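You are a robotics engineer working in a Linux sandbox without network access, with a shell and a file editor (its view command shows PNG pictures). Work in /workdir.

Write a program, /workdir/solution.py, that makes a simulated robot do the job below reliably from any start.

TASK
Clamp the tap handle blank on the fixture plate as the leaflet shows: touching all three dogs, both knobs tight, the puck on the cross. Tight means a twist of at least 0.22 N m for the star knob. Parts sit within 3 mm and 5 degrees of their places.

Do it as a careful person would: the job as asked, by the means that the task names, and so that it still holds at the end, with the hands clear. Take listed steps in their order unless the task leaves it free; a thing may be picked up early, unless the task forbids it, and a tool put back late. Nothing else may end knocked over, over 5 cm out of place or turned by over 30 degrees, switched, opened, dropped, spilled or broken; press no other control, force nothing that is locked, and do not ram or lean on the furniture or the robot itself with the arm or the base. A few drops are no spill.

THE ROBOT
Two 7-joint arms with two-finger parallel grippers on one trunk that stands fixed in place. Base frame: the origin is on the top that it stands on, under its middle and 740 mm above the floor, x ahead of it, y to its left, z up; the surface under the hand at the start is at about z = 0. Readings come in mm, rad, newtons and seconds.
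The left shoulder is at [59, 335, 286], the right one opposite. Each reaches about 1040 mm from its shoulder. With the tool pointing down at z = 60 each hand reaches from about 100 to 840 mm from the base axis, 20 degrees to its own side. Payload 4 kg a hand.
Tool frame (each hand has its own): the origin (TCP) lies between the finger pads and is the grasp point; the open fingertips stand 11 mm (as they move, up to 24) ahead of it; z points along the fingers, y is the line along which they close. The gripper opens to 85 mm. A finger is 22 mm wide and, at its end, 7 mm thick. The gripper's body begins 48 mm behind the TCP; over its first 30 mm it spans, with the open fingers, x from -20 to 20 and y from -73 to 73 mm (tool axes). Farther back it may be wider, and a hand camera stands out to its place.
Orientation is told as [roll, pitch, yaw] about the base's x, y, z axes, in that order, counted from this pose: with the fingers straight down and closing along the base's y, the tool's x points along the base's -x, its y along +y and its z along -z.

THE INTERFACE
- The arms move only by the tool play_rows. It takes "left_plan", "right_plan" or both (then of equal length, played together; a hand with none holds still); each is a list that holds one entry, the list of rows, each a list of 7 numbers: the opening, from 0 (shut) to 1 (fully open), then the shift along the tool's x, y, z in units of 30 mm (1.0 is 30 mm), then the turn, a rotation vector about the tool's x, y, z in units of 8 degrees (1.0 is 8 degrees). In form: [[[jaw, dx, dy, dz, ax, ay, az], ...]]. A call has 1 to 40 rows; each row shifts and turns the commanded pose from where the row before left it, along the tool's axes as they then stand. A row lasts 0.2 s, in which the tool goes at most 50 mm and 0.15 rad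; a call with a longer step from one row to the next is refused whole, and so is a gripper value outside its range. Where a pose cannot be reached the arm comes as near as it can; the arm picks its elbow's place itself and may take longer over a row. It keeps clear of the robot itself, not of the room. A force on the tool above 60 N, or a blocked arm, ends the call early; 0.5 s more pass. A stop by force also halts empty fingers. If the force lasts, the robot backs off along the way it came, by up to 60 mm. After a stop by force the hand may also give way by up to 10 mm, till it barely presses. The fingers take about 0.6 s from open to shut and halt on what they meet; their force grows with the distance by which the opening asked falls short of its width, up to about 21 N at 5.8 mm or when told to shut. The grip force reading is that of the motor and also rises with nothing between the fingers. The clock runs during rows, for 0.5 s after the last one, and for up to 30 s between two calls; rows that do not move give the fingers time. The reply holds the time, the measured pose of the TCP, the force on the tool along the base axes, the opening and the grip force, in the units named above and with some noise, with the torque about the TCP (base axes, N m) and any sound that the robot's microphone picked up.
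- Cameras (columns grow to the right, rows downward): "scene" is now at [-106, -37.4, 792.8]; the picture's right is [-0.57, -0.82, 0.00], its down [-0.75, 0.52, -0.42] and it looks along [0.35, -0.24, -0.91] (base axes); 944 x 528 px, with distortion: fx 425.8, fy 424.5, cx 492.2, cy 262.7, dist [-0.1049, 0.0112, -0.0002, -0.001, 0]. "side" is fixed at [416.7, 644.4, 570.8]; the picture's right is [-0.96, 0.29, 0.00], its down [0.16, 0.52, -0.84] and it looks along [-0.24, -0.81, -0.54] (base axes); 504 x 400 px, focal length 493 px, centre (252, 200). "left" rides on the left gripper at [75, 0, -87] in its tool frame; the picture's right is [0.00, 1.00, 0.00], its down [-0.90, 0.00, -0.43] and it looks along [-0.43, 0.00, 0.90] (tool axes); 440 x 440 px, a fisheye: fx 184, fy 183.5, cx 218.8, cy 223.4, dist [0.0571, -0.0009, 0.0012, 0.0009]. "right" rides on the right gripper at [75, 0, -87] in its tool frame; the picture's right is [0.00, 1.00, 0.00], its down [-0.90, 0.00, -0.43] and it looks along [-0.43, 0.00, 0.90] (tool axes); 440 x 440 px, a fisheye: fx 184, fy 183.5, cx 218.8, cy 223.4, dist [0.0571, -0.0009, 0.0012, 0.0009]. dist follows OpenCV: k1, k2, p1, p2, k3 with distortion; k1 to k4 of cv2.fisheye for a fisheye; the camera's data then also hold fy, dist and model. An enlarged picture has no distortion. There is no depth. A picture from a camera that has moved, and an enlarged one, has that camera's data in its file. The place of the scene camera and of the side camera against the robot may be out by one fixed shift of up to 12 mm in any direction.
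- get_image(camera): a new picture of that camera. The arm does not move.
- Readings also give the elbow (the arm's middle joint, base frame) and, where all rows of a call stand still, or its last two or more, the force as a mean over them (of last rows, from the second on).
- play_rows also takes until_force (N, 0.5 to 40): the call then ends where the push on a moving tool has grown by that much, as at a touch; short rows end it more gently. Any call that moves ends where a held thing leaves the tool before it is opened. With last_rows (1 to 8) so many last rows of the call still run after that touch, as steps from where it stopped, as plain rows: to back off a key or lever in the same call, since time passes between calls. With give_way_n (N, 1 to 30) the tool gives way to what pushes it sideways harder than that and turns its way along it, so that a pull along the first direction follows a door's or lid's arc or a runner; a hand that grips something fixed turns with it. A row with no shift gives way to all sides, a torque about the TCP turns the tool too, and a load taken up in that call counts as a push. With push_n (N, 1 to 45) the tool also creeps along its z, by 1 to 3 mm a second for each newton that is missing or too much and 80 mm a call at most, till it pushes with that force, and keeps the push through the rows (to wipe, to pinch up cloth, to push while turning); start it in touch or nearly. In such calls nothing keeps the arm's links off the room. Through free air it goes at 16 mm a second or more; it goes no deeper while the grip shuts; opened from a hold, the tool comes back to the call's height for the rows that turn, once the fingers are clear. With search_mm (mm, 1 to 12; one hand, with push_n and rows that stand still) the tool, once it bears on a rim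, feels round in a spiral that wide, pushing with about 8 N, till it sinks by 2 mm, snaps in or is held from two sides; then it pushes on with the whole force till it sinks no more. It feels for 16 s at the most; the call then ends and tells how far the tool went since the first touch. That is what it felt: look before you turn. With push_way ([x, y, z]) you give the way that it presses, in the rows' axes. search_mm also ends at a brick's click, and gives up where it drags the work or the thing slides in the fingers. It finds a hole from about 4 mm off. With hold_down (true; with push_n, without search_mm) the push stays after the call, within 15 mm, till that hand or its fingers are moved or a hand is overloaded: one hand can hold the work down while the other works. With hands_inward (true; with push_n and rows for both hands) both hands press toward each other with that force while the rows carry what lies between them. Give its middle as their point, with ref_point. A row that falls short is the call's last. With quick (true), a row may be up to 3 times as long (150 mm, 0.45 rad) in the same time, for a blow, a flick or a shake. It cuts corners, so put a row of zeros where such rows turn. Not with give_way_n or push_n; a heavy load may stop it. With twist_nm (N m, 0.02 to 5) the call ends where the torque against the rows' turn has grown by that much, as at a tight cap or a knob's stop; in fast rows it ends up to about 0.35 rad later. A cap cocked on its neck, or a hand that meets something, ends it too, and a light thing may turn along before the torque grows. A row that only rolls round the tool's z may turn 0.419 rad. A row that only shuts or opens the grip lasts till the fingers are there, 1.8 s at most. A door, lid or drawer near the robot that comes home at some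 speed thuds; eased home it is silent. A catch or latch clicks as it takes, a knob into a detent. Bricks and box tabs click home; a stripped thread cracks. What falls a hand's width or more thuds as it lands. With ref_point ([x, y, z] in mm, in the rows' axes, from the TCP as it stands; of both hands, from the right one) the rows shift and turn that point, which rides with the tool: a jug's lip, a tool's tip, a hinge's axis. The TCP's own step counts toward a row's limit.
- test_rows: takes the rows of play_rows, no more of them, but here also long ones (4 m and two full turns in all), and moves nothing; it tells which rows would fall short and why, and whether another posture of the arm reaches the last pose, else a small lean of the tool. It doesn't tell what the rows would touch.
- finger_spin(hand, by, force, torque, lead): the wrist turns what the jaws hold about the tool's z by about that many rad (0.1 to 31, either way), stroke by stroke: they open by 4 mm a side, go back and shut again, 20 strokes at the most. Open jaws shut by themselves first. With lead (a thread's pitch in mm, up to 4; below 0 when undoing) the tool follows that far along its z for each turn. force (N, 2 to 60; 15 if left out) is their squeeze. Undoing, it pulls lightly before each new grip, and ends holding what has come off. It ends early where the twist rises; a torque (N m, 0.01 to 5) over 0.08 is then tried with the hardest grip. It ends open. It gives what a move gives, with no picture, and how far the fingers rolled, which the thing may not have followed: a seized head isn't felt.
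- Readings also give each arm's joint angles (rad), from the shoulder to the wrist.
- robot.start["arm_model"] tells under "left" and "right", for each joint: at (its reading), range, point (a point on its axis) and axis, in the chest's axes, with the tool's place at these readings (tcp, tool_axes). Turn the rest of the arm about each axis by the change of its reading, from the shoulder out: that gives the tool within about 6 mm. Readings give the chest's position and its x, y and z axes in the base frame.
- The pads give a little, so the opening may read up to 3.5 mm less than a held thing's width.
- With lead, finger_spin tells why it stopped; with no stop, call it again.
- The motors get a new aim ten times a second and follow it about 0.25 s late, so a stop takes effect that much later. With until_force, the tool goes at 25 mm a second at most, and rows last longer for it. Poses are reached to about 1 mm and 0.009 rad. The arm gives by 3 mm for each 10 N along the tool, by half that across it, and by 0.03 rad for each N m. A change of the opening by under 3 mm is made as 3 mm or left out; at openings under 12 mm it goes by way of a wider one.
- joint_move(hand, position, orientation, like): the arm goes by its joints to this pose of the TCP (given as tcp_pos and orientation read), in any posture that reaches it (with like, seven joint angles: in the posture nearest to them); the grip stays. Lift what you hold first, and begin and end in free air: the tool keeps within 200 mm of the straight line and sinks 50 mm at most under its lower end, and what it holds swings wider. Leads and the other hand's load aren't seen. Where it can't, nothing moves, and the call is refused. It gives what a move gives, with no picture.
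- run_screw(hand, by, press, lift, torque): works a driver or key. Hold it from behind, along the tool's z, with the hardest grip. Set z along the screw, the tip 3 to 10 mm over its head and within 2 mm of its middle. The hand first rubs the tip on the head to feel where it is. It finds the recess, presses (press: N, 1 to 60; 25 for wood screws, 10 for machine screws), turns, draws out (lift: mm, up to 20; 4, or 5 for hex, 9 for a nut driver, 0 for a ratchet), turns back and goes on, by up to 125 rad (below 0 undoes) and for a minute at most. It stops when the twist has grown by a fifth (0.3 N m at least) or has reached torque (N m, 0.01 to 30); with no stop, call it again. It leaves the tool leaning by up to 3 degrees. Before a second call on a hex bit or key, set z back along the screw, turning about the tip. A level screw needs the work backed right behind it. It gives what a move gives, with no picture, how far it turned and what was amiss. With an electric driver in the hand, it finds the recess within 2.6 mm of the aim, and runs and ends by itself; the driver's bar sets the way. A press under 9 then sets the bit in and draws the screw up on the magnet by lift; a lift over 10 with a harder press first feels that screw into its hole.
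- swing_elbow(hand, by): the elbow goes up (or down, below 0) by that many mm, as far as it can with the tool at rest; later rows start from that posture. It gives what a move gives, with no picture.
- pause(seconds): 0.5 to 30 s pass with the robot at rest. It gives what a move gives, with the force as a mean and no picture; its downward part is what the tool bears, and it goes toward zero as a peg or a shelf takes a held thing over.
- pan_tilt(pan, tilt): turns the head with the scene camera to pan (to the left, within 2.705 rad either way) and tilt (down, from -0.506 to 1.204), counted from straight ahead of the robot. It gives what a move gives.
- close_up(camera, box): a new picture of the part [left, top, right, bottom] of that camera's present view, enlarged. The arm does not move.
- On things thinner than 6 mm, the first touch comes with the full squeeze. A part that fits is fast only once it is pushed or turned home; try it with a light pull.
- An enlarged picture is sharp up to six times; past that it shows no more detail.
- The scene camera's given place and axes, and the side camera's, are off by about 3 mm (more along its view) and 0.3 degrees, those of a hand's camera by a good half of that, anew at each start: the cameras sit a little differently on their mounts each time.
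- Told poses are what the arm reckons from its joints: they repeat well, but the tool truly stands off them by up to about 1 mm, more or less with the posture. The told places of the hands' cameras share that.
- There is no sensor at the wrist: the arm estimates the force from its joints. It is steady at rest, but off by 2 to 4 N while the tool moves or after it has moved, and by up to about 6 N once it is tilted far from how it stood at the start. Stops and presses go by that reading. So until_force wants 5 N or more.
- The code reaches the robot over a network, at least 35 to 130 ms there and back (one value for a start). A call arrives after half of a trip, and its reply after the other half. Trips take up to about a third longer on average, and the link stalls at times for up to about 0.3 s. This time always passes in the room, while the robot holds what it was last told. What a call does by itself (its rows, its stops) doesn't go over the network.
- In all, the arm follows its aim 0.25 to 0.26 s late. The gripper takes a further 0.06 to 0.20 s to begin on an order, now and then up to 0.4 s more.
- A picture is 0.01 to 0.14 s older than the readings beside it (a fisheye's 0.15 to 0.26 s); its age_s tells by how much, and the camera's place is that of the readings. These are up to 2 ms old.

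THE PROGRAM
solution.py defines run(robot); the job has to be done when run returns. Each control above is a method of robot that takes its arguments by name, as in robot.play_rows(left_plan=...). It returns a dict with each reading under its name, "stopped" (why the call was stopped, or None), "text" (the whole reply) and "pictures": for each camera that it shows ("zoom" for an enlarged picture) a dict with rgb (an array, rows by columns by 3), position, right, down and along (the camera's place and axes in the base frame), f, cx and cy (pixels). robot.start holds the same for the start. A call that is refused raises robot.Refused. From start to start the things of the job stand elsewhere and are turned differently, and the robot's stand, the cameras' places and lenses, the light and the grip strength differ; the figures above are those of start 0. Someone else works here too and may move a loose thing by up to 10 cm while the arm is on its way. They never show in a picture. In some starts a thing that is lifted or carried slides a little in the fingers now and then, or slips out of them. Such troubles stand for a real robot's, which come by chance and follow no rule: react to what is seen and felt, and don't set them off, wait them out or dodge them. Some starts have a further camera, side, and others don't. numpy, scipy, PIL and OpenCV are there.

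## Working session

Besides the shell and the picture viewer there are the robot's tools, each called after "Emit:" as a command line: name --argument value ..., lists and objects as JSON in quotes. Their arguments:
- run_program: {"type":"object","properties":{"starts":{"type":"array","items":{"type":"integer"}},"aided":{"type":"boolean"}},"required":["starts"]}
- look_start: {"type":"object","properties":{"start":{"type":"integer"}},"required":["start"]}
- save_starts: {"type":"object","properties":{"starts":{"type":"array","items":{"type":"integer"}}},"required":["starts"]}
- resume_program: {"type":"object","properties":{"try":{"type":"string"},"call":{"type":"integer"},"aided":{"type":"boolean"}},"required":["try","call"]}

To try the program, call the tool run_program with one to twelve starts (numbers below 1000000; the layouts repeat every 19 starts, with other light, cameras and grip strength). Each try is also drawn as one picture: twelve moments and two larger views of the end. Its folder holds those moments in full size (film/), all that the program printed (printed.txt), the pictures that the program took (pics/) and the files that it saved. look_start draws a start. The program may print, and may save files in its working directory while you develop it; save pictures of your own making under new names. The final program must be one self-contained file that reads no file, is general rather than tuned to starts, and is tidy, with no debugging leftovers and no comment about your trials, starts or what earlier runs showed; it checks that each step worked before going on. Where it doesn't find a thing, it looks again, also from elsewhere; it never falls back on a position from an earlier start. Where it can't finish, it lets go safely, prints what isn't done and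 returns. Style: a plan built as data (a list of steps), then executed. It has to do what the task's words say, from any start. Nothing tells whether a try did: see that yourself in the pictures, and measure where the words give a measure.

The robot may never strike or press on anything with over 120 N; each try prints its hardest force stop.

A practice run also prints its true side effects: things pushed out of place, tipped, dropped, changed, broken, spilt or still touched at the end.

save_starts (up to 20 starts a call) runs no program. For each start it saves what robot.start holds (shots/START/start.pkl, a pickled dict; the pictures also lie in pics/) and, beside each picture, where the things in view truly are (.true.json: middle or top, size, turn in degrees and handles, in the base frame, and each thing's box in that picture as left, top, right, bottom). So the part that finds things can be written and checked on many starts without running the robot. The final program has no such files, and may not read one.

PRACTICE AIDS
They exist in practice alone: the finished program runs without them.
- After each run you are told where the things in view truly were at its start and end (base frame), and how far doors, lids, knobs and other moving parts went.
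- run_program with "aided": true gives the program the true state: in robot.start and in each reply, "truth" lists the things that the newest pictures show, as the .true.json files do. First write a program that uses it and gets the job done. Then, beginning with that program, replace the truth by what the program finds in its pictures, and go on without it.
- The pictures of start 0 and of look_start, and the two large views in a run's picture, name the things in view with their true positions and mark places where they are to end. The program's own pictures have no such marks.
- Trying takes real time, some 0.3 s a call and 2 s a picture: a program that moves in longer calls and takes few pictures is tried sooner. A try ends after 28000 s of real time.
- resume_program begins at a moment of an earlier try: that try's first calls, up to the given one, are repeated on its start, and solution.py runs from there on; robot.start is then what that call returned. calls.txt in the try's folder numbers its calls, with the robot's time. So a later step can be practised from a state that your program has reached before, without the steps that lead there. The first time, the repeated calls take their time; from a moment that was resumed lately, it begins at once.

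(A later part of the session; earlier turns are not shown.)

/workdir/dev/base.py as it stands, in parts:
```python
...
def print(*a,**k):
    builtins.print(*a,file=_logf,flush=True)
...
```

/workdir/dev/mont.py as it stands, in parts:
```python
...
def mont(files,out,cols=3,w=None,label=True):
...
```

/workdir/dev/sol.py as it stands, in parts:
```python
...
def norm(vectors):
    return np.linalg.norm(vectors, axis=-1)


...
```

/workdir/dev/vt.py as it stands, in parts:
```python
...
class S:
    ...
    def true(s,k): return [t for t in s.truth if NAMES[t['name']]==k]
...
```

```bash
cd /workdir && cat src/p5_vision.py src/p7_cell.py
```

```text
# ---------------------------------------------------------------- finding things by their edges

COLOURS = {  # how well a pixel's log(red/green) and log(green/blue) fit a material, from 0 to 1
    'brass': lambda rg, gb: np.clip((gb - 0.5) / 0.25, 0, 1),
    'grey': lambda rg, gb: np.clip((0.42 - np.abs(rg + gb)) / 0.15, 0, 1),
    'blue': lambda rg, gb: np.clip((-rg - gb - 0.2) / 0.2, 0, 1),
    'red': lambda rg, gb: np.clip((rg - 0.6) / 0.2, 0, 1),
    'wood': lambda rg, gb: np.clip((rg + gb - 0.2) / 0.2, 0, 1),
}
DIRECTIONS = 12


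class View:
    """An enlarged picture, reduced to its sharp edges and its colours."""

    def __init__(self, camera, picture):
        self.camera, self.told = camera, picture_pose(picture)
        self.focal, self.middle = picture['f'], np.array([picture['cx'], picture['cy']])
        self.rgb = picture['rgb']
        self.size = np.array(self.rgb.shape[1::-1])
        self.hidden = np.zeros(self.rgb.shape[:2], np.uint8)
        smooth = cv2.GaussianBlur(self.rgb.astype(np.float32), (0, 0), 0.8)
        light = cv2.GaussianBlur(smooth, (0, 0), 3) + 15
        across, down = cv2.Sobel(smooth, -1, 1, 0) / light, cv2.Sobel(smooth, -1, 0, 1) / light
        xx, xy, yy = (cv2.transform(a * b, np.ones((1, 3))) for a, b in ((across, across), (across, down), (down, down)))
        self.normal = 0.5 * np.arctan2(2 * xy, xx - yy)
        slope = np.sqrt(xx + yy)
        rows, columns = np.indices(slope.shape, np.float32)
        cos, sin = np.cos(self.normal), np.sin(self.normal)
        far_back, back, ahead, far_ahead = (
            cv2.remap(slope, columns + step * cos, rows + step * sin, cv2.INTER_LINEAR, borderMode=cv2.BORDER_REPLICATE)
            for step in (-3, -1, 1, 3))
        self.offset = (ahead - back) / np.maximum(2 * (2 * slope - ahead - back), 1e-6)
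        noise = np.percentile(slope[::3, ::3], 30)
        crest = np.maximum(slope - (far_back + far_ahead) / 2 - 0.7 * noise, 0) * (np.abs(self.offset) < 0.7)
        self.strength = crest / (crest + 1.5 * noise + 0.01)

    @property
    def pose(self):
        return self.told @ self.camera.correction

    @property
    def eye(self):
        return origin(self.pose)

    def project(self, points):
        local = carry(inverse(self.pose), points)
        return self.middle + self.focal * local[..., :2] / np.maximum(local[..., 2:], 1)

    def rays(self, pixels):
        return np.c_[(pixels - self.middle) / self.focal, np.ones(len(pixels))] @ self.pose[:3, :3].T

    def onto_level(self, rays, height):
        return self.eye[:2] + rays[:, :2] * (height - self.eye[2]) / np.minimum(rays[:, 2:], -0.05)

    def cover(self, balls):
        """Marks what the balls (base frame) hide."""
        depth = carry(inverse(self.pose), balls[:, :3])[:, 2]
        for pixel, radius, z in zip(self.project(balls[:, :3]), balls[:, 3], depth):
            if z > radius + 10:
                cv2.circle(self.hidden, tuple(map(int, pixel)), int(self.focal * (radius + 1) / z), 1, -1)

    def index(self, pixels):
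        column, row = np.moveaxis(np.clip(np.rint(pixels), 0, self.size - 1).astype(int), -1, 0)
        return row, column

    def shows(self, points):
        pixels = self.project(points)
        return ((pixels > 2) & (pixels < self.size - 3)).all(-1) & (self.hidden[self.index(pixels)] == 0)

    def colour_fit(self, colour, points):
        logs = np.log(self.rgb[self.index(self.project(points))] + 8.0) - self.camera.cast
        return COLOURS[colour](logs[..., 0] - logs[..., 1], logs[..., 1] - logs[..., 2])

    def edge_maps(self, corner, shape, cell, height):
        """The edges as seen on a level grid, one map for each direction, each edge spread by a cell."""
        rows, columns = np.nonzero((self.strength > 0.15) & (self.hidden == 0))
        pixels, normal = np.c_[columns, rows], self.normal[rows, columns]
        places = self.onto_level(self.rays(pixels), height)
        cells = np.rint((places - corner) / cell).astype(int)
        inside = ((cells >= 0) & (cells < shape)).all(1)
        along = self.onto_level(self.rays((pixels + np.c_[-np.sin(normal), np.cos(normal)])[inside]), height)
        maps = np.zeros((DIRECTIONS, *shape), np.float32)
        np.maximum.at(maps, (direction_of(along - places[inside]), *cells[inside].T), self.strength[rows, columns][inside])
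        maps = np.maximum(maps, 0.8 * np.maximum(np.roll(maps, 1, 0), np.roll(maps, -1, 0)))
        maps = np.array([0.3 * layer + 0.7 * cv2.dilate(layer, np.ones((3, 3))) for layer in maps])
        return maps - 0.6 * maps.mean(0)

    def match(self, points, tangents, reach):
        """For model edges: their normals, how far along these the picture's edges lie, and how good these are."""
        sight = points - self.eye
        normals = unit(np.cross(sight, tangents))
        pixels = self.project(points)
        along = unit(self.project(points + 0.1 * tangents) - pixels)
        across = along[:, ::-1] * [1, -1]
        per_mm = ((self.project(points + 0.1 * normals) - pixels) * across).sum(1)[:, None] / 0.1
        steps = np.linspace(-2, 2, int(np.clip(5 * reach * np.median(np.abs(per_mm)), 7, 61)) | 1) * reach
        index = self.index(pixels[:, None] + (steps * per_mm)[..., None] * across[:, None])
        normal = np.stack([np.cos(self.normal[index]), np.sin(self.normal[index])], -1)
        found = np.stack(index[::-1], -1) + np.clip(self.offset[index], -1, 1)[..., None] * normal
        gaps = ((found - pixels[:, None]) * across[:, None]).sum(-1) / per_mm
        quality = self.strength[index] * (normal * across[:, None]).sum(-1) ** 12 * np.exp(-0.5 * (gaps / reach) ** 2)
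        best = np.arange(len(points)), quality.argmax(1)
        return normals, gaps[best], quality[best]


def direction_of(vectors):
    return np.rint(np.arctan2(vectors[:, 1], vectors[:, 0]) / np.pi * DIRECTIONS).astype(int) % DIRECTIONS


@functools.cache
def rims_of(solid):
    """The closed upper and lower outline of a solid."""
    if solid.round:
        upper = circle(2 * solid.half_x, solid.x, solid.y, solid.high, solid.lobe_depth)
    else:
        x, y, (nose, drop) = solid.half_x, solid.half_y, solid.nose
        side = [(-x, y, 0), (x - nose, y, 0), (x, y, -drop)] if nose else [(-x, y, 0), (x, y, 0)]
        upper = np.array([*(np.array(side) * [1, -1, 1]), *side[::-1], (-x, -y, 0)]) + [solid.x, solid.y, solid.high]
    return upper, upper * [1, 1, 0] + solid.low * Z


def outline(kind, pose, eye, spacing):
    """Evenly spread points on the edges of a thing that show from the eye, and the edges' directions there."""
    eye = carry(inverse(pose), eye[None])[0]
    starts, ends = [], []
    for solid in SOLIDS[kind]:
        upper, lower = rims_of(solid)
        sides = np.diff(lower, axis=0)
        facing = (eye[0] - lower[:-1, 0]) * sides[:, 1] > (eye[1] - lower[:-1, 1]) * sides[:, 0]
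        corners = (facing != np.roll(facing, 1)) | (facing & (not solid.round))
        for a, b, shown in ((upper, upper[1:], facing | (eye[2] > solid.high)),
                            (lower, lower[1:], facing | (eye[2] < solid.low)), (upper, lower[:-1], corners)):
            starts.append(a[:-1][shown])
            ends.append(b[shown])
    for line in MARKS.get(kind, ()):
        if eye[2] > line[0, 2]:
            starts.append(line[:-1])
            ends.append(line[1:])
    starts, edges = np.vstack(starts), np.vstack(ends) - np.vstack(starts)
    lengths = norm(np.cross(edges, unit(eye - starts))) + 1e-6
    total = np.cumsum(lengths)
    marks = np.arange(spacing / 2, total[-1], spacing)
    which = np.searchsorted(total, marks)
    points = starts[which] + edges[which] * (1 - (total[which] - marks) / lengths[which])[:, None]
    sight = sight_lines(points, eye)
    shown = np.min([solid_distance(solid, sight).min(1) for solid in SOLIDS[kind]], 0) > -0.3
    return carry(pose, points[shown]), unit(edges[which][shown]) @ pose[:3, :3].T


def sight_lines(points, eye):
    return points[:, None] + unit(eye - points)[:, None] * np.array([1.5, 3, 6, 10, 15, 21, 28, 36, 46, 58])[:, None]


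@functools.cache
def skin_of(kind):
    """A kind's colour, and points inside the solids that have it."""
    solids = [solid for solid in SOLIDS[kind] if solid.colour]
    points = [(0.7 * rim[:-1:max(1, len(rim) // 6)] + 0.3 * np.array([s.x, s.y, (s.low + s.high) / 2]))
              for s in solids for rim in rims_of(s)]
    return (solids[0].colour, np.vstack(points)) if solids else (None, None)


def search(kind, views, rests, low, high, heights, cell, count):
    """The likeliest poses of a kind with its middle between the places low and high and at one of the heights."""
    height, middle = np.mean(heights), Thing(kind, np.eye(4)).centre
    border = int((EXTENT[kind] * (2 if kind == 'leaflet' else 1) + np.ptp(heights)) / cell) + 4
    inner = np.ceil((high - low) / cell).astype(int) + 1
    corner, shape = low - border * cell, inner + 2 * border
    colour, skin = skin_of(kind)
    level = np.stack([*grid(*(corner[i] + cell * np.arange(shape[i]) for i in range(2))), np.full(shape.prod(), height)], -1)
    layers = [[*view.edge_maps(corner, shape, cell, height),
               (view.colour_fit(colour, level) - 1).reshape(shape).astype(np.float32) if colour else None]
              for view in views]
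    centre = np.r_[(low + high) / 2, height]
    slack = int(np.ptp(heights) / 2 / cell) + 1
    found = []
    for rest in rests:
        pose = shift(*centre) @ rest @ shift(*-middle)
        totals = np.zeros((len(heights), *inner), np.float32)
        for view, maps in zip(views, layers):
            points, tangents = outline(kind, pose, view.eye, max(2.5 * cell, EXTENT[kind] / 12))
            places = view.onto_level(points - view.eye, height)
            directions = direction_of(view.onto_level(points + 0.1 * tangents - view.eye, height) - places)
            parts = [(places, directions, 1 / (len(places) + 6))]
            if colour:
                parts.append((view.onto_level(carry(pose, skin) - view.eye, height), [DIRECTIONS] * len(skin), 0.4 / len(skin)))
            score = 0
            for places, channels, weight in parts:
                cells = np.clip(np.rint((places - centre[:2]) / cell).astype(int) + border - slack, 0, 2 * (border - slack))
                total = np.zeros(inner + 2 * slack, np.float32)
                for channel, (i, j) in zip(channels, cells.tolist()):
                    total += maps[channel][i:i + len(total), j:j + total.shape[1]]
                score = score + weight * total
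            slant = (centre - view.eye)[:2] / (view.eye[2] - height)
            for total, z in zip(totals, heights):
                i, j = np.clip(np.rint(slant * (z - height) / cell).astype(int) + slack, 0, 2 * slack)
                total += score[i:i + inner[0], j:j + inner[1]]
        best = totals.max(0)
        for _ in range(min(count, 4)):
            i, j = np.unravel_index(best.argmax(), best.shape)
            place = np.r_[low + cell * np.array([i, j]), heights[totals[:, i, j].argmax()]]
            found.append((best[i, j] / len(views), shift(*(place - centre)) @ pose))
            near = int(12 / cell)
            best[max(0, i - near):i + near, max(0, j - near):j + near] = -9
    return sorted(found, key=lambda item: -item[0])


def evidence(thing, view, world, reach):
    """The thing's edges that the view can show, matched with the picture's; and the share of all edges that they are."""
    points, tangents = outline(thing.kind, thing.pose, view.eye, np.clip(EXTENT[thing.kind] / 35, 1, 4))
    shown = view.shows(points)
    if world:
        shown &= world.distance_to_things(sight_lines(points, view.eye), ignore=[thing]).min(1) > -1
    if not shown.any():
        return points[:0], points[:0], points[:0, 0], points[:0, 0], 0.0
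    return points[shown], *view.match(points[shown], tangents[shown], reach), shown.mean()


def support(thing, views, world=None):
    """How well the views bear a thing's pose out (0 to 1), and the share of its edges that they can show."""
    matches = [evidence(thing, view, world, 0.25 + 0.7 * norm(thing.centre - view.eye) / view.focal) for view in views]
    quality = np.concatenate([match[3] for match in matches])
    score = quality.sum() / (len(quality) + 10)
    colour, skin = skin_of(thing.kind)
    if colour:
        points = carry(thing.pose, skin)
        fits = np.concatenate([view.colour_fit(colour, points)[view.shows(points)] for view in views])
        score *= min(1, 0.3 + 1.4 * fits.mean()) if len(fits) else 1
    return score, max(match[4] for match in matches)


ANY_WAY = np.eye(6)
LEVEL = np.eye(6)[[0, 1, 2, 5]]
SLIDING = np.eye(6)[[0, 1, 5]]


def fit(thing, views, freedom, world=None, reaches=(2.0, 1.4, 1.0, 0.7, 0.5, 0.4)):
    """Moves a thing within its freedom (rows of shifts and turns) until its edges lie on those of the views."""
    for reach in reaches:
        points, normals, gaps, quality = (np.concatenate(parts) for parts in
                                          zip(*(evidence(thing, view, world, reach)[:4] for view in views)))
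        jacobian = np.c_[normals, np.cross(points - thing.centre, normals) / 20] @ freedom.T
        step = robust_step(jacobian, gaps, quality, reach, 0.15 * np.eye(len(freedom))) @ freedom
        thing.pose = shift(*(thing.centre + step[:3])) @ frame(spin(step[3:] / 20), np.zeros(3)) @ shift(*-thing.centre) @ thing.pose
    return thing


def robust_step(jacobian, gaps, quality, reach, damping, pull=0.0):
    weights = quality
    for _ in range(3):
        step = np.linalg.solve(jacobian.T * weights @ jacobian + damping, jacobian.T * weights @ gaps + pull)
        weights = quality / (1 + ((gaps - jacobian @ step) / (0.5 * reach)) ** 2)
    return step


def calibrate(plate, views, world=None):
    """Finds the plate's place together with how the cameras of the views sit on their mounts."""
    cameras = list(dict.fromkeys(view.camera for view in views))
    prior = np.concatenate([[0, 0, 0]] + [camera.stiffness for camera in cameras])
    for reach in (1.5, 1.0, 0.7, 0.5, 0.4, 0.4):
        jacobians, gaps, weights = [], [], []
        for view in views:
            points, normals, gap, quality, _ = evidence(plate, view, world, reach)
            jacobian = np.zeros((len(points), len(prior)))
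            jacobian[:, :3] = np.c_[normals, np.cross(points - plate.centre, normals)] @ SLIDING.T
            first, axes = 3 + 6 * cameras.index(view.camera), view.pose[:3, :3]
            jacobian[:, first:first + 6] = -np.c_[normals @ axes, np.cross(points - view.eye, normals) @ axes]
            jacobians.append(jacobian)
            gaps.append(gap)
            weights.append(quality)
        state = np.concatenate([[0, 0, 0]] + [np.r_[origin(camera.correction), rotation_between(np.eye(4), camera.correction)]
                                              for camera in cameras])
        step = robust_step(np.vstack(jacobians), np.concatenate(gaps), np.concatenate(weights), reach,
                           np.diag(prior + 1e-3), -prior * state)
        plate.pose = shift(*step[:2]) @ plate.pose @ turn(Z, np.degrees(step[2]))
        for camera, change in zip(cameras, step[3:].reshape(-1, 6)):
            camera.correction = camera.correction @ frame(spin(change[3:]), change[:3])


class Cell:
    def __init__(self, robot):
        self.robot, self.reply = robot, robot.start
        self.world = World()
        self.arms = {side: Arm(self, side, robot.start) for side in ('left', 'right')}
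        for side, arm in self.arms.items():
            arm.camera = Camera(self, side, robot.start['pictures'][side], arm)

    def call(self, control, **arguments):
        self.reply = getattr(self.robot, control)(**arguments)

    def body(self, arm, own=True):
        """The parts of the robot that an arm has to keep clear of."""
        parts = [Thing('mast', np.eye(4))]
        for other in self.arms.values():
            if own or other is not arm:
                parts.append(Thing('column', shift(*other.shoulder[:2])))
            if other is not arm:
                parts += other.as_obstacles()
        return parts

    def park(self, arm):
        if apart(arm.pose, arm.rest)[0] > 20:
            arm.travel(arm.rest)

    def view_from_elsewhere(self, arm, point, half_width, earlier=(), height=180.0, yaw=None):
        """Brings a hand's camera over the point, well away from the earlier views, and takes a picture."""
        yaws = np.r_[heading(arm.pose @ DOWN), np.arange(0, 360, 30.0)] if yaw is None else [yaw]
        slant, azimuth, yaws, lean = grid([0.3, 0.5, 0.7], np.radians(np.arange(0, 360, 30)), yaws, [0, 15, 30, -15])
        eyes = point + height * np.c_[slant * np.cos(azimuth), slant * np.sin(azimuth), np.ones_like(slant)]
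        poses = frame(np.eye(3), eyes) @ turn(unit(np.cross(Z, point - arm.shoulder)), lean) @ turn(Z, yaws) @ DOWN
        poses = poses @ shift(*-origin(arm.camera.mount))
        off_axis = angle((poses @ arm.camera.mount)[:, :3, 2], point - eyes)
        cost = np.maximum(arm.effort(poses), apart(poses, arm.pose)[0] / 200)
        cost += 2 * slant ** 2 + np.abs(lean) / 30 + np.where(off_axis < 35, (off_axis / 25) ** 2, np.inf)
        for view in earlier:
            cost[angle(eyes - point, view.eye - point) < 30] = np.inf
        balls = arm.balls()
        for index in np.argsort(cost)[:min(80, np.isfinite(cost).sum())]:
            sight = np.linspace(eyes[index], point, 20)[2:-4]
            in_the_way = norm(sight[:, None] - carry(poses[index], balls[:, :3])) - balls[:, 3]
            if (in_the_way.min(1) > np.linspace(3, 20, len(sight))).all() and arm.clearance(poses[index], balls) > 20 \
                    and self.world.distance_to_things(sight, self.body(arm), [arm.held]).min() > 0:
                path = arm.route(poses[index])
                if path:
                    arm.go(*path)
                    return arm.camera.look(point, half_width)
        raise Trouble(f'the {arm.side} camera finds no place to look from')
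```

```bash
cd /workdir && cat dev/c1.py dev/data.py dev/vt.py dev/t1.py dev/t2.py dev/t3.py dev/truth.py dev/mont.py dev/build.sh
```

```text
import pickle, sys, time, builtins
np.set_printoptions(precision=2,suppress=True,linewidth=170)
_logf=open('log.txt','a')
def log(*a): builtins.print(*a,file=_logf,flush=True)
LOG=[]; TRUTH={}
class View:
    def __init__(s,camera,pic):
        s.eye=np.array(pic['position']); s.rec=dict(cam=camera.name,pic=pic,carrier=camera.pose,tool=camera.arm.pose if camera.arm else None,tag=None); LOG.append(s.rec)
NAMES={'fixture plate':'plate','brass stop dog':'dog','fiberboard spoil strip':'strip','walnut tap handle blank':'blank','touch-off puck':'puck','heel post':'post','clamp bar':'bar','star knob':'knob','fixture leaflet':'leaflet','pin board':'board','stock board':'rack'}
def thing_of(t):
    k=NAMES[t['name']]; x,y,z=t['centre']; yaw=t['yaw']
    if k=='plate': return Thing(k,shift(x,y)@turn(Z,yaw))
    if k in('board','rack'): return Thing(k,shift(x,y)@turn(Z,yaw+90))
    if k=='leaflet': return Thing(k,shift(x,y)@turn(Z,yaw+90)@shift(-92)@LEAFLET_LEAN)
    if k=='bar': return Thing(k,shift(x,y,z-6)@turn(Z,yaw+90)@shift(5.3))
    return Thing(k,shift(x,y,z-dict(dog=4,post=9,knob=11.5,puck=8,strip=4,blank=12)[k])@turn(Z,yaw))
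def note(r):
    for t in r.get('truth') or []:
        if t['name'] in NAMES: TRUTH[(t['name'],tuple(t['centre']))]=t
def run(robot):
    t0=time.time()
    c=Cell(robot); L,R=c.arms['left'],c.arms['right']
    note(robot.start)
    oc=c.call
    def call(name,**k):
        oc(name,**k); r=c.reply
        for h in('left','right'):
            if h+'_plan' in k:
                a=c.arms[h]; log(f"{r['time_s']:.1f} {time.time()-t0:.0f} {h} rows {len(k[h+'_plan'][0])}",r[h+'_tcp_pos'],a.joints,'canon',a.posture(a.pose)[0],r['stopped'])
    c.call=call
    try:
        c.park(L); c.park(R)
        c.call('pan_tilt',pan=-0.1,tilt=1.2)
        r=robot.get_image(camera='scene'); note(r)
        S=Camera(c,'scene',r['pictures']['scene'])
        LOG.append(dict(cam='scene',pic=r['pictures']['scene'],tag='raw',carrier=S.pose,tool=None))
        S.look([330,-100,0],720).rec['tag']='wide'
        for x in(165,385):
            for y in(220,-130,-480): S.look([x,y,15],235).rec['tag']='tile'
        note(robot.get_image(camera='scene'))
        v=c.view_from_elsewhere(R,np.array([290,-470,20.]),220,height=390); v.rec['tag']='high'
        note(robot.get_image(camera='right'))
        c.world.things=[thing_of(t) for t in TRUTH.values()]; c.world.mark_area()
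        log([t.kind for t in c.world.things],c.world.area)
        plate=c.world.all('plate')[0]
        def close(arm,kinds):
            todo=[t for t in c.world.things if t.kind in kinds]
            while todo:
                t=min(todo,key=lambda t:norm(t.centre-origin(arm.pose))); todo.remove(t)
                hw=140 if t.kind in('strip','blank') else 70 if t.kind=='bar' else 50
                vs=[]
                for i in range(2):
                    try:
                        v=c.view_from_elsewhere(arm,t.centre,hw,vs,height=220 if hw>100 else 180); v.rec['tag']=t.kind; v.rec['at']=t.centre; vs.append(v)
                    except Trouble as e: log('TROUBLE',e,t.kind,t.centre)
        def calib(arm):
            p=origin(plate.pose)+[0,0,18]; az=np.degrees(np.arctan2(*(p-arm.shoulder)[1::-1]))+180
            for dy in(-70,0,70):
                try: c.view_from_elsewhere(arm,p,120,height=200,yaw=az+dy).rec['tag']='calib'
                except Trouble as e: log('TROUBLE',e,'calib',dy)
        close(R,('strip','blank','bar')); calib(R); c.park(R)
        v=c.view_from_elsewhere(L,np.array([290,160,20.]),220,height=390); v.rec['tag']='high'
        close(L,('dog','post','knob','puck')); calib(L)
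    finally:
        pickle.dump(dict(log=LOG,truth=list(TRUTH.values()),start={k:v for k,v in robot.start.items()}),open('log.pkl','wb'))
import pickle,glob,os
def load(start):
    f=[x for x in sorted(glob.glob(f'/workdir/runs/01[79]_start{start}/log.pkl'))][-1]
    return pickle.load(open(f,'rb'))
STARTS=list(range(38,57))
import sys,time
from sol import *
import sol
from data import *
from mont import mont
np.set_printoptions(precision=2,suppress=True,linewidth=170)
NAMES={'fixture plate':'plate','brass stop dog':'dog','fiberboard spoil strip':'strip','walnut tap handle blank':'blank','touch-off puck':'puck','heel post':'post','clamp bar':'bar','star knob':'knob','fixture leaflet':'leaflet','pin board':'board','stock board':'rack'}
ZC=dict(dog=4,post=9,knob=11.5,puck=8,strip=4,blank=12)
def thing_of(t):
    k=NAMES[t['name']]; x,y,z=t['centre']; yaw=t['yaw']
    if k=='plate': return Thing(k,shift(x,y)@turn(Z,yaw))
    if k in('board','rack'): return Thing(k,shift(x,y)@turn(Z,yaw+90))
    if k=='leaflet': return Thing(k,shift(x,y)@turn(Z,yaw+90)@shift(-92)@LEAFLET_LEAN)
    if k=='bar': return Thing(k,shift(x,y,z-6)@turn(Z,yaw+90)@shift(5.3))
    return Thing(k,shift(x,y,z-ZC[k])@turn(Z,yaw))
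class S:
    def __init__(s,start):
        s.d=load(start); s.cams={}; s.views=[]
        for r in s.d['log']:
            if r['tag']=='raw': continue
            if r['cam'] not in s.cams:
                c=Camera.__new__(Camera); c.correction=np.eye(4); c.cast=np.zeros(3); c.name=r['cam']
                c.stiffness=0.3/np.repeat([2.0,0.003] if r['cam']!='scene' else [8.0,0.005],3)**2; s.cams[r['cam']]=c
        s.truth=[t for t in s.d['truth']]
    def view(s,r):
        if 'view' not in r:
            v=r['view']=View(s.cams[r['cam']],r['pic'])
            if r['tool'] is not None:
                b=gripper_balls(85); v.cover(np.c_[carry(r['tool'],b[:,:3]),b[:,3]])
        return r['view']
    def tag(s,tag,cam=None): return [s.view(r) for r in s.d['log'] if r['tag']==tag and cam in(None,r['cam'])]
    def near(s,t): return [s.view(r) for r in s.d['log'] if 'at' in r and norm(r['at'][:2]-t['centre'][:2])<3]
    def true(s,k): return [t for t in s.truth if NAMES[t['name']]==k]
def draw(view,things,scale=1,crop=None,base=None):
    im=cv2.resize(view.rgb if base is None else base,None,fx=scale,fy=scale,interpolation=cv2.INTER_CUBIC)
    for t in things:
        p,_=outline(t.kind,t.pose,view.eye,1.5 if EXTENT[t.kind]<80 else 3)
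        for u in (view.project(p)+0.5)*scale-0.5:
            if np.abs(u).max()<1e4: cv2.circle(im,(int(round(u[0]*8)),int(round(u[1]*8))),6,(0,255,0),-1,cv2.LINE_AA,3)
    if crop:
        u=(view.project(things[0].centre[None])[0]+0.5)*scale
        im=cv2.getRectSubPix(im,(crop,crop),(float(u[0]),float(u[1])))
    return im
from vt import *
for st in STARTS:
    s=S(st); t0=time.time()
    wide=s.tag('wide'); t1=time.time()
    f=search('plate',wide,turn(Z,np.arange(0,360,3.)),np.array([120.,-450]),np.array([450.,350]),[9.0],3.0,1); t2=time.time()
    tiles=s.tag('tile'); t3=time.time()
    res=[]
    for sc,p in f[:1]:
      for flip in(0,180):
        th=fit(Thing('plate',p@turn(Z,flip)),tiles,LEVEL,None,(5,3,2,1.4,1,.7,.5)); res.append((support(th,tiles)[0],sc,th))
    res.sort(key=lambda r:-r[0]); t4=time.time()
    T=thing_of(s.true('plate')[0]); th=res[0][2]
    print(st,[np.round(r[:2],2).tolist() for r in res],origin(th.pose)-origin(T.pose),round((heading(th.pose)-heading(T.pose)+180)%360-180,1),np.diff([t0,t1,t2,t3,t4]))
from vt import *
import pickle
out={}
for st in STARTS:
    s=S(st); T=thing_of(s.true('plate')[0]); o=[]
    for cam in('left','right'):
        vs=s.tag('calib',cam); th=Thing('plate',T.pose.copy())
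        fit(th,vs[:1],SLIDING,None,(4,3,2,1))
        for _ in range(2): calibrate(th,vs)
        c=s.cams[cam].correction
        g=np.concatenate([evidence(th,v,None,0.5)[2] for v in vs])
        o.append(f"{cam} {(origin(th.pose)-origin(T.pose))[:2]} {(heading(th.pose)-heading(T.pose)+180)%360-180:.2f} c {origin(c)} {np.degrees(rotation_between(np.eye(4),c))} s {support(th,vs)[0]:.2f} {np.median(np.abs(g)):.2f}")
    tiles=s.tag('tile'); t2=fit(Thing('plate',th.pose.copy()),tiles,LEVEL,None,(8,6,5,3,2,1.4,1,.7,.5))
    c=s.cams['scene']; c.correction=inverse(tiles[0].told)@th.pose@inverse(t2.pose)@tiles[0].told
    calibrate(th,tiles+s.tag('calib'))
    print(st,*o,'scene',tiles[0].told[:3,:3]@origin(c.correction),np.degrees(rotation_between(np.eye(4),c.correction)))
    out[st]=dict(plate=th.pose,cams={k:c.correction for k,c in s.cams.items()})
    if st==38: mont([draw(v,[th],2) for v in s.tag('calib','left')[:2]],'/tmp/a.png',2)
pickle.dump(out,open('calib.pkl','wb'))
from vt import *
R=[]
for st in STARTS[:10]:
    s=S(st); T=thing_of(s.true('plate')[0]); o=[]
    for cam in('left','right'):
        vs=s.tag('calib',cam); th=Thing('plate',T.pose.copy())
        fit(th,vs[:1],LEVEL,None,(4,3,2,1)); th.pose[2,3]=0
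        for _ in range(2): calibrate(th,vs)
        c=s.cams[cam].correction
        g=np.concatenate([evidence(th,v,None,0.5)[2] for v in vs])
        txt=f"{st} {cam} {(origin(th.pose)-origin(T.pose))[:2]} c {origin(c)} {np.degrees(rotation_between(np.eye(4),c))} s {support(th,vs)[0]:.2f} {np.median(np.abs(g)):.2f} |"
        for v in vs:
            t2=fit(Thing('plate',th.pose.copy()),[v],ANY_WAY,None,(1,1,.7,.5,.4,.4))
            p,n,gap,q,_=evidence(t2,v,None,0.5)
            txt+=f" {origin(t2.pose)-origin(th.pose)} {np.median(np.abs(gap)):.2f}"
            l=carry(inverse(t2.pose),p); nl=n@t2.pose[:3,:3]; H=np.array(HOLES); d=l[:,None,:2]-H; k=norm(d).argmin(1); d=d[np.arange(len(l)),k]
            hole=(norm(d)<6)&(q>.3); edge=(q>.3)&(l[:,2]>17.9)&((np.abs(l[:,0])>159.9)|(np.abs(l[:,1])>89.9))
            R.append((np.median((gap*np.sign((nl[:,:2]*d).sum(1)))[hole]),np.median((gap*np.sign((nl[:,:2]*l[:,:2]).sum(1)))[edge])))
        print(txt)
print(np.nanmean(R,0),np.nanstd(R,0))
import json,glob,pickle
def truth(i):
    out=[]
    for c in ['scene','side','left','right']:
        try: t=json.load(open(f'/workdir/shots/{i}/pics/000_{c}.true.json'))['things']
        except Exception: continue
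        for x in t:
            if not any(o['name']==x['name'] and o['centre']==x['centre'] for o in out): out.append(x)
    return out
if __name__=='__main__':
  for i in range(19):
    s=pickle.load(open(f'/workdir/shots/{i}/start.pkl','rb'))
    print('--',i,s['left_tcp_pos'],s['right_tcp_pos'],s['head pan, tilt'],s['pictures']['scene']['position'])
    T=truth(i)
    sh={'fixture plate':'PL','brass stop dog':'dog','fiberboard spoil strip':'strip','walnut tap handle blank':'blank','touch-off puck':'puck','heel post':'post','clamp bar':'bar','star knob':'knob','fixture leaflet':'leaf','pin board':'board'}
    L=[]
    for x in sorted(T,key=lambda x:x['name']):
        if x['name'] in sh: L.append(f"{sh[x['name']]}({x['centre'][0]:.0f},{x['centre'][1]:.0f},{x['centre'][2]:.0f};{x['yaw']:.0f}"+(f" T{x['tilt']}" if x['tilt'] else '')+")")
    print(' '.join(L))
import sys
from PIL import Image, ImageDraw
def mont(files,out,cols=3,w=None,label=True):
    ims=[Image.open(f).convert('RGB') if isinstance(f,str) else Image.fromarray(f) for f in files]
    if w: ims=[i.resize((w,int(i.height*w/i.width)),Image.LANCZOS) for i in ims]
    W=max(i.width for i in ims);H=max(i.height for i in ims)
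    rows=(len(ims)+cols-1)//cols
    M=Image.new('RGB',(W*cols,H*rows))
    d=ImageDraw.Draw(M)
    for k,i in enumerate(ims):
        M.paste(i,((k%cols)*W,(k//cols)*H))
        if label and isinstance(files[k],str): d.text(((k%cols)*W+3,(k//cols)*H+3),files[k].split('/')[-1],fill=(255,255,0))
    M.save(out)
if __name__=='__main__':
    mont(sys.argv[4:],sys.argv[1],int(sys.argv[2]),int(sys.argv[3]) or None)
#!/bin/bash
cd /workdir; cat src/p[0-9]_*.py > dev/sol.py
```

View /workdir/start0/pics/000_scene.png

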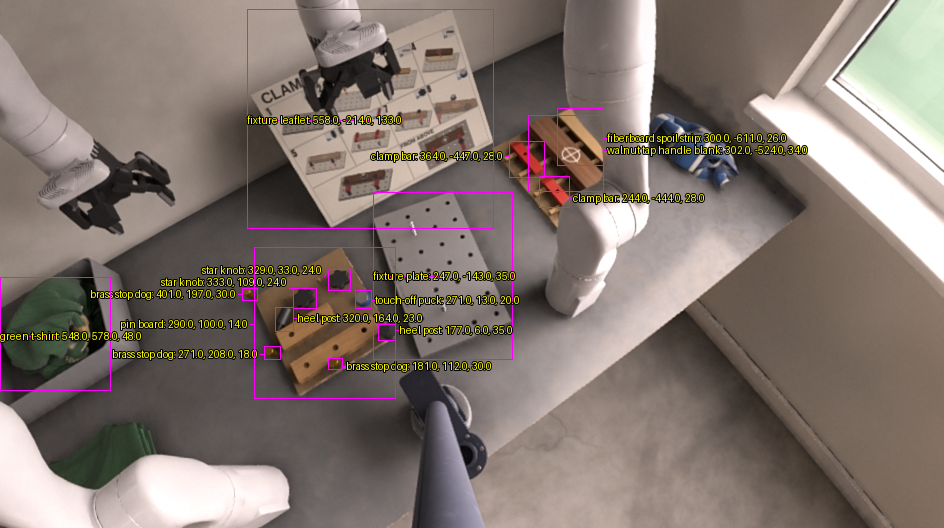

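```bash
cd /workdir && python dev/truth.py
```

```text
-- 0 [489.8, 236.2, 255.7] [434.6, -151.0, 296.5] [-0.606, 1.136] [-106.   -37.4  792.8]
dog(181,112,30;21) dog(401,197,30;150) dog(271,208,18;-171) bar(244,-444,28;-91) bar(364,-447,28;-91) strip(300,-611,26;-1) leaf(558,-214,133;-91) PL(247,-143,35;168) post(177,6,35;-9) post(320,164,23;40 T90) board(290,100,14;-90) knob(333,109,24;-9) knob(329,33,24;-134) puck(271,13,20;-90) blank(302,-524,34;-1)
-- 1 [477.1, 407.5, 252.8] [376.2, -1.4, 309.9] [-0.105, 1.201] [-100.1   -6.3  788.8]
dog(207,187,30;-170) dog(319,103,18;-36) dog(133,220,30;78) bar(230,-382,28;-89) bar(350,-381,28;-89) strip(291,-547,26;1) leaf(511,-91,133;-86) PL(220,-100,35;-90) post(170,323,15;39 T100) post(295,229,23;-94 T90) knob(346,173,24;70) knob(279,173,24;-151) puck(282,100,14;-95 T30) blank(290,-460,34;1)
-- 2 [474.5, 387.8, 301.3] [372.5, -53.2, 326.1] [-0.234, 1.148] [-97.1 -15.  792.1]
dog(284,282,30;72) dog(279,244,30;173) dog(269,103,30;-154) bar(259,-376,28;-92) bar(379,-380,28;-92) strip(315,-543,26;-2) leaf(497,-72,133;-86) PL(220,-100,35;-90) post(90,264,11;-93 T90) post(271,145,35;-169) knob(364,263,24;-146) knob(218,136,24;83) puck(322,105,20;-11) blank(317,-456,34;-2)
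-- 3 [399.6, 227.1, 342.4] [419.0, -189.5, 329.1] [-0.209, 1.201] [-101.1  -12.6  788.8]
dog(235,293,8;180 T90) dog(413,150,18;43) dog(245,154,30;-118) bar(251,-390,28;-92) bar(371,-393,28;-92) strip(306,-556,26;-2) leaf(570,-167,133;-89) PL(270,-150,35;-90) post(193,258,23;80) post(279,52,35;165) board(290,150,14;-90) knob(426,208,14;49 T48) knob(164,97,12;40 T3) puck(332,40,15;-7 T33) blank(309,-469,34;-2)
-- 4 [480.6, 253.2, 269.4] [438.0, -140.3, 335.8] [-0.332, 1.025] [-89.6 -24.2 800.7]
dog(413,222,18;-102) dog(332,171,30;-69) dog(366,61,30;-9) bar(247,-375,28;-89) bar(367,-373,28;-89) strip(310,-539,26;1) leaf(568,-98,133;-88) PL(270,-150,35;-90) post(167,201,23;128) post(427,177,14;-74 T66) board(290,150,14;-90) knob(194,261,12;-75 T3) knob(277,59,24;-34) puck(245,193,20;67) blank(308,-452,34;1)
-- 5 [407.4, 213.6, 348.8] [497.8, -218.7, 286.7] [-0.187, 1.07] [-90.2 -13.2 797.4]
dog(262,41,18;-121) dog(220,258,18;22) dog(405,9,8;1 T90) bar(231,-392,28;-90) bar(351,-391,28;-90) strip(292,-557,26;0) leaf(569,-278,133;-93) PL(270,-150,35;-90) post(271,262,15;178 T100) post(404,103,35;166) board(290,150,14;-90) knob(373,228,24;27) knob(386,157,24;-86) puck(314,64,20;33) blank(292,-470,34;0)
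-- 6 [475.0, 263.5, 299.2] [437.7, -140.3, 302.8] [-0.424, 1.175] [-103.1  -25.7  790.3]
dog(308,258,18;156) dog(246,191,30;11) dog(340,53,30;-25) bar(249,-399,28;-94) bar(369,-406,28;-94) strip(298,-567,26;-4) leaf(573,-186,133;-89) PL(232,-144,35;-83) post(415,44,23;45) post(193,52,35;7) board(290,150,14;-90) knob(389,216,24;72) knob(401,114,24;-97) puck(290,102,20;100) blank(304,-480,34;-4)
-- 7 [428.9, 165.6, 291.8] [484.6, -246.7, 334.5] [-0.253, 1.127] [-95.8 -16.7 793.4]
dog(123,94,18;117) dog(177,3,18;103) dog(358,167,30;85) bar(173,-460,28;-84) bar(293,-448,28;-84) strip(249,-618,26;6) leaf(486,-123,133;-90) PL(220,-200,35;-90) post(156,221,15;33 T100) post(353,-65,11;174 T90) board(244,108,14;-91) knob(300,170,24;-121) knob(300,31,24;109) puck(214,65,20;107) blank(241,-532,34;6)
-- 8 [411.5, 505.9, 314.2] [373.2, 45.2, 292.7] [-0.175, 1.103] [-92.7 -11.9 795. ]
dog(268,141,18;80) dog(160,214,13;-78 T106) dog(169,346,18;-98) bar(235,-290,28;-91) bar(355,-292,28;-91) strip(293,-456,26;-1) leaf(569,26,133;-89) PL(232,-108,35;176) post(242,272,31;20 T43) post(197,139,15;39 T100) board(290,250,14;-90) knob(360,300,24;90) knob(390,169,24;-85) puck(364,359,15;80 T38) blank(294,-369,34;-1)
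-- 9 [416.4, 468.8, 302.5] [375.2, -15.3, 263.5] [-0.278, 1.183] [-100.8  -16.8  789.7]
dog(246,235,30;-98) dog(263,349,30;93) dog(312,189,30;-41) bar(266,-333,28;-90) bar(386,-334,28;-90) strip(325,-498,26;0) leaf(560,-50,133;-90) PL(266,-75,35;-26) post(317,246,35;-98) post(244,168,35;126) board(290,250,14;-90) knob(367,325,24;-45) knob(388,225,24;-75) puck(206,357,16;81 T44) blank(325,-411,34;0)
-- 10 [415.9, 196.2, 343.1] [444.7, -118.4, 245.5] [-0.489, 1.114] [-100.4  -31.6  794.2]
dog(240,176,30;-84) dog(180,62,30;-179) dog(265,112,30;128) bar(236,-379,28;-88) bar(356,-376,28;-88) strip(300,-542,26;2) leaf(574,-94,133;-92) PL(265,-97,35;170) post(265,26,11;71 T90) post(167,101,23;19) board(290,150,14;-90) knob(369,219,24;76) knob(384,144,24;149) puck(346,55,20;-170) blank(297,-455,34;2)
-- 11 [380.0, 258.8, 334.7] [446.4, -108.3, 280.7] [-0.115, 1.201] [-100.2   -6.9  788.8]
dog(288,42,18;-178) dog(244,174,27;101 T50) dog(224,256,18;56) bar(246,-382,28;-94) bar(366,-390,28;-94) strip(295,-551,26;-4) leaf(567,-93,133;-94) PL(270,-150,35;-90) post(249,36,14;17 T99) post(166,241,23;53) board(290,150,14;-90) knob(353,219,24;-97) knob(378,40,18;-91 T55) puck(390,121,20;-55) blank(301,-464,34;-4)
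-- 12 [355.0, 516.8, 350.2] [375.0, 20.9, 331.7] [-0.255, 1.178] [-99.8 -15.7 790.1]
dog(168,268,18;111) dog(321,200,30;86) dog(349,157,30;-46) bar(279,-323,28;-90) bar(399,-322,28;-90) strip(339,-488,26;0) leaf(573,-2,133;-92) PL(252,-29,35;-166) post(288,106,11;15 T90) post(203,347,35;79) board(290,250,14;-90) knob(396,328,24;-6) knob(373,222,24;162) puck(307,360,15;132 T35) blank(339,-401,34;0)
-- 13 [431.8, 157.8, 305.8] [480.5, -254.0, 255.5] [-0.297, 1.089] [-93.6 -20.3 796. ]
dog(157,140,18;70) dog(231,178,30;99) dog(264,23,30;170) bar(245,-443,28;-90) bar(365,-443,28;-90) strip(304,-608,26;0) leaf(553,-98,133;-92) PL(270,-200,35;-90) post(234,132,31;-15 T43) post(188,192,23;-33) board(285,92,14;-86) knob(382,189,24;180) knob(357,66,24;94) puck(366,5,20;170) blank(304,-521,34;0)
-- 14 [410.3, 439.2, 335.7] [374.3, -36.6, 315.9] [-0.131, 1.134] [-94.8  -8.6 792.8]
dog(184,353,30;92) dog(243,290,27;-20 T50) dog(133,228,8;-96 T90) bar(221,-297,28;-82) bar(340,-281,28;-82) strip(303,-452,26;8) leaf(570,-15,133;-90) PL(268,-79,35;164) post(455,248,11;85 T90) post(138,209,11;85 T90) board(286,248,14;-94) knob(392,321,24;-12) knob(357,189,24;-145) puck(279,140,16;-82 T40) blank(291,-366,34;8)
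-- 15 [435.4, 148.1, 292.1] [423.1, -180.2, 340.5] [-0.616, 1.161] [-108.1  -36.8  791.2]
dog(264,188,30;13) dog(116,31,18;-74) dog(217,4,30;-101) bar(198,-452,28;-97) bar(318,-466,28;-97) strip(238,-623,26;-7) leaf(518,-145,133;-93) PL(220,-200,35;-90) post(210,211,15;-11 T100) post(166,196,35;107) board(240,100,14;-90) knob(326,212,12;-126 T3) knob(337,73,24;150) puck(257,20,20;8) blank(248,-537,34;-7)
-- 16 [443.3, 122.7, 305.9] [425.0, -174.9, 346.8] [-0.508, 1.201] [-107.4  -29.2  788.8]
dog(287,19,30;-143) dog(193,-8,18;140) dog(211,26,30;59) bar(200,-440,28;-90) bar(320,-440,28;-90) strip(260,-605,26;0) leaf(502,-162,133;-94) PL(220,-200,35;-90) post(180,91,35;-139) post(291,163,35;172) board(225,100,14;-88) knob(260,103,24;178) knob(351,95,12;-174 T3) puck(352,7,16;43 T38) blank(260,-518,34;0)
-- 17 [437.0, 323.3, 335.7] [376.5, 1.7, 280.6] [-0.482, 1.073] [-97.4 -32.7 797. ]
dog(194,83,22;156 T72) dog(343,110,30;-63) dog(264,180,30;32) bar(250,-376,28;-90) bar(370,-375,28;-90) strip(311,-540,26;0) leaf(495,-67,133;-91) PL(184,-91,35;-90) post(278,244,35;-58) post(94,140,11;91 T90) board(246,189,14;-88) knob(349,231,24;94) knob(317,162,24;92) puck(220,147,20;12) blank(310,-453,34;0)
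-- 18 [429.5, 333.4, 352.7] [456.7, -54.2, 264.5] [-0.223, 1.04] [-88.6 -16.2 799.5]
dog(169,242,18;7) dog(160,174,13;102 T107) dog(246,192,30;-72) bar(232,-336,28;-91) bar(352,-337,28;-91) strip(289,-502,26;-1) leaf(568,-43,133;-88) PL(270,-100,35;-90) post(200,296,35;-66) post(333,121,35;-147) board(290,200,14;-90) knob(418,115,12;66 T3) knob(321,177,24;-90) puck(278,74,14;-12 T121) blank(291,-415,34;-1)
```

```bash
cd /workdir/dev && ./build.sh && sed -i "s/,'stock board':'rack'//" vt.py && sed -i "s/s.truth=\[t for t in s.d\['truth'\]\]/s.truth=[t for t in s.d['truth'] if t['name'] in NAMES]/" vt.py && cat > t4.py <<'E'
from vt import *
s=S(38)
ims=[]
for k in('knob','puck','post','dog','bar','blank'):
    t=s.true(k)[0]
    ims+= [r['pic']['rgb'] for r in s.d['log'] if 'at' in r and norm(r['at'][:2]-t['centre'][:2])<3]
mont(ims,'/tmp/a.png',4)
print(s.true('board'),s.true('knob'),s.true('puck'),s.true('bar'))
E
python t4.py
```

```text
[{'name': 'pin board', 'centre': [290.0, 100.0, 14.0], 'size': [200.0, 230.0, 28.0], 'yaw': -90.0, 'tilt': 0, 'foot_top_z': [0.0, 28.0]}] [{'name': 'star knob', 'centre': [333.0, 109.0, 24.0], 'size': [42.0, 38.0, 23.0], 'yaw': -9.0, 'tilt': 0, 'foot_top_z': [12.0, 35.0]}, {'name': 'star knob', 'centre': [329.0, 33.0, 24.0], 'size': [42.0, 38.0, 23.0], 'yaw': -134.0, 'tilt': 0, 'foot_top_z': [12.0, 35.0]}] [{'name': 'touch-off puck', 'centre': [271.0, 13.0, 20.0], 'size': [30.0, 30.0, 16.0], 'yaw': -90.0, 'tilt': 0, 'foot_top_z': [12.0, 28.0]}] [{'name': 'clamp bar', 'centre': [244.0, -444.0, 28.0], 'size': [24.0, 103.0, 12.0], 'yaw': -91.0, 'tilt': 0, 'foot_top_z': [22.0, 34.0]}, {'name': 'clamp bar', 'centre': [364.0, -447.0, 28.0], 'size': [24.0, 103.0, 12.0], 'yaw': -91.0, 'tilt': 0, 'foot_top_z': [22.0, 34.0]}]
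```

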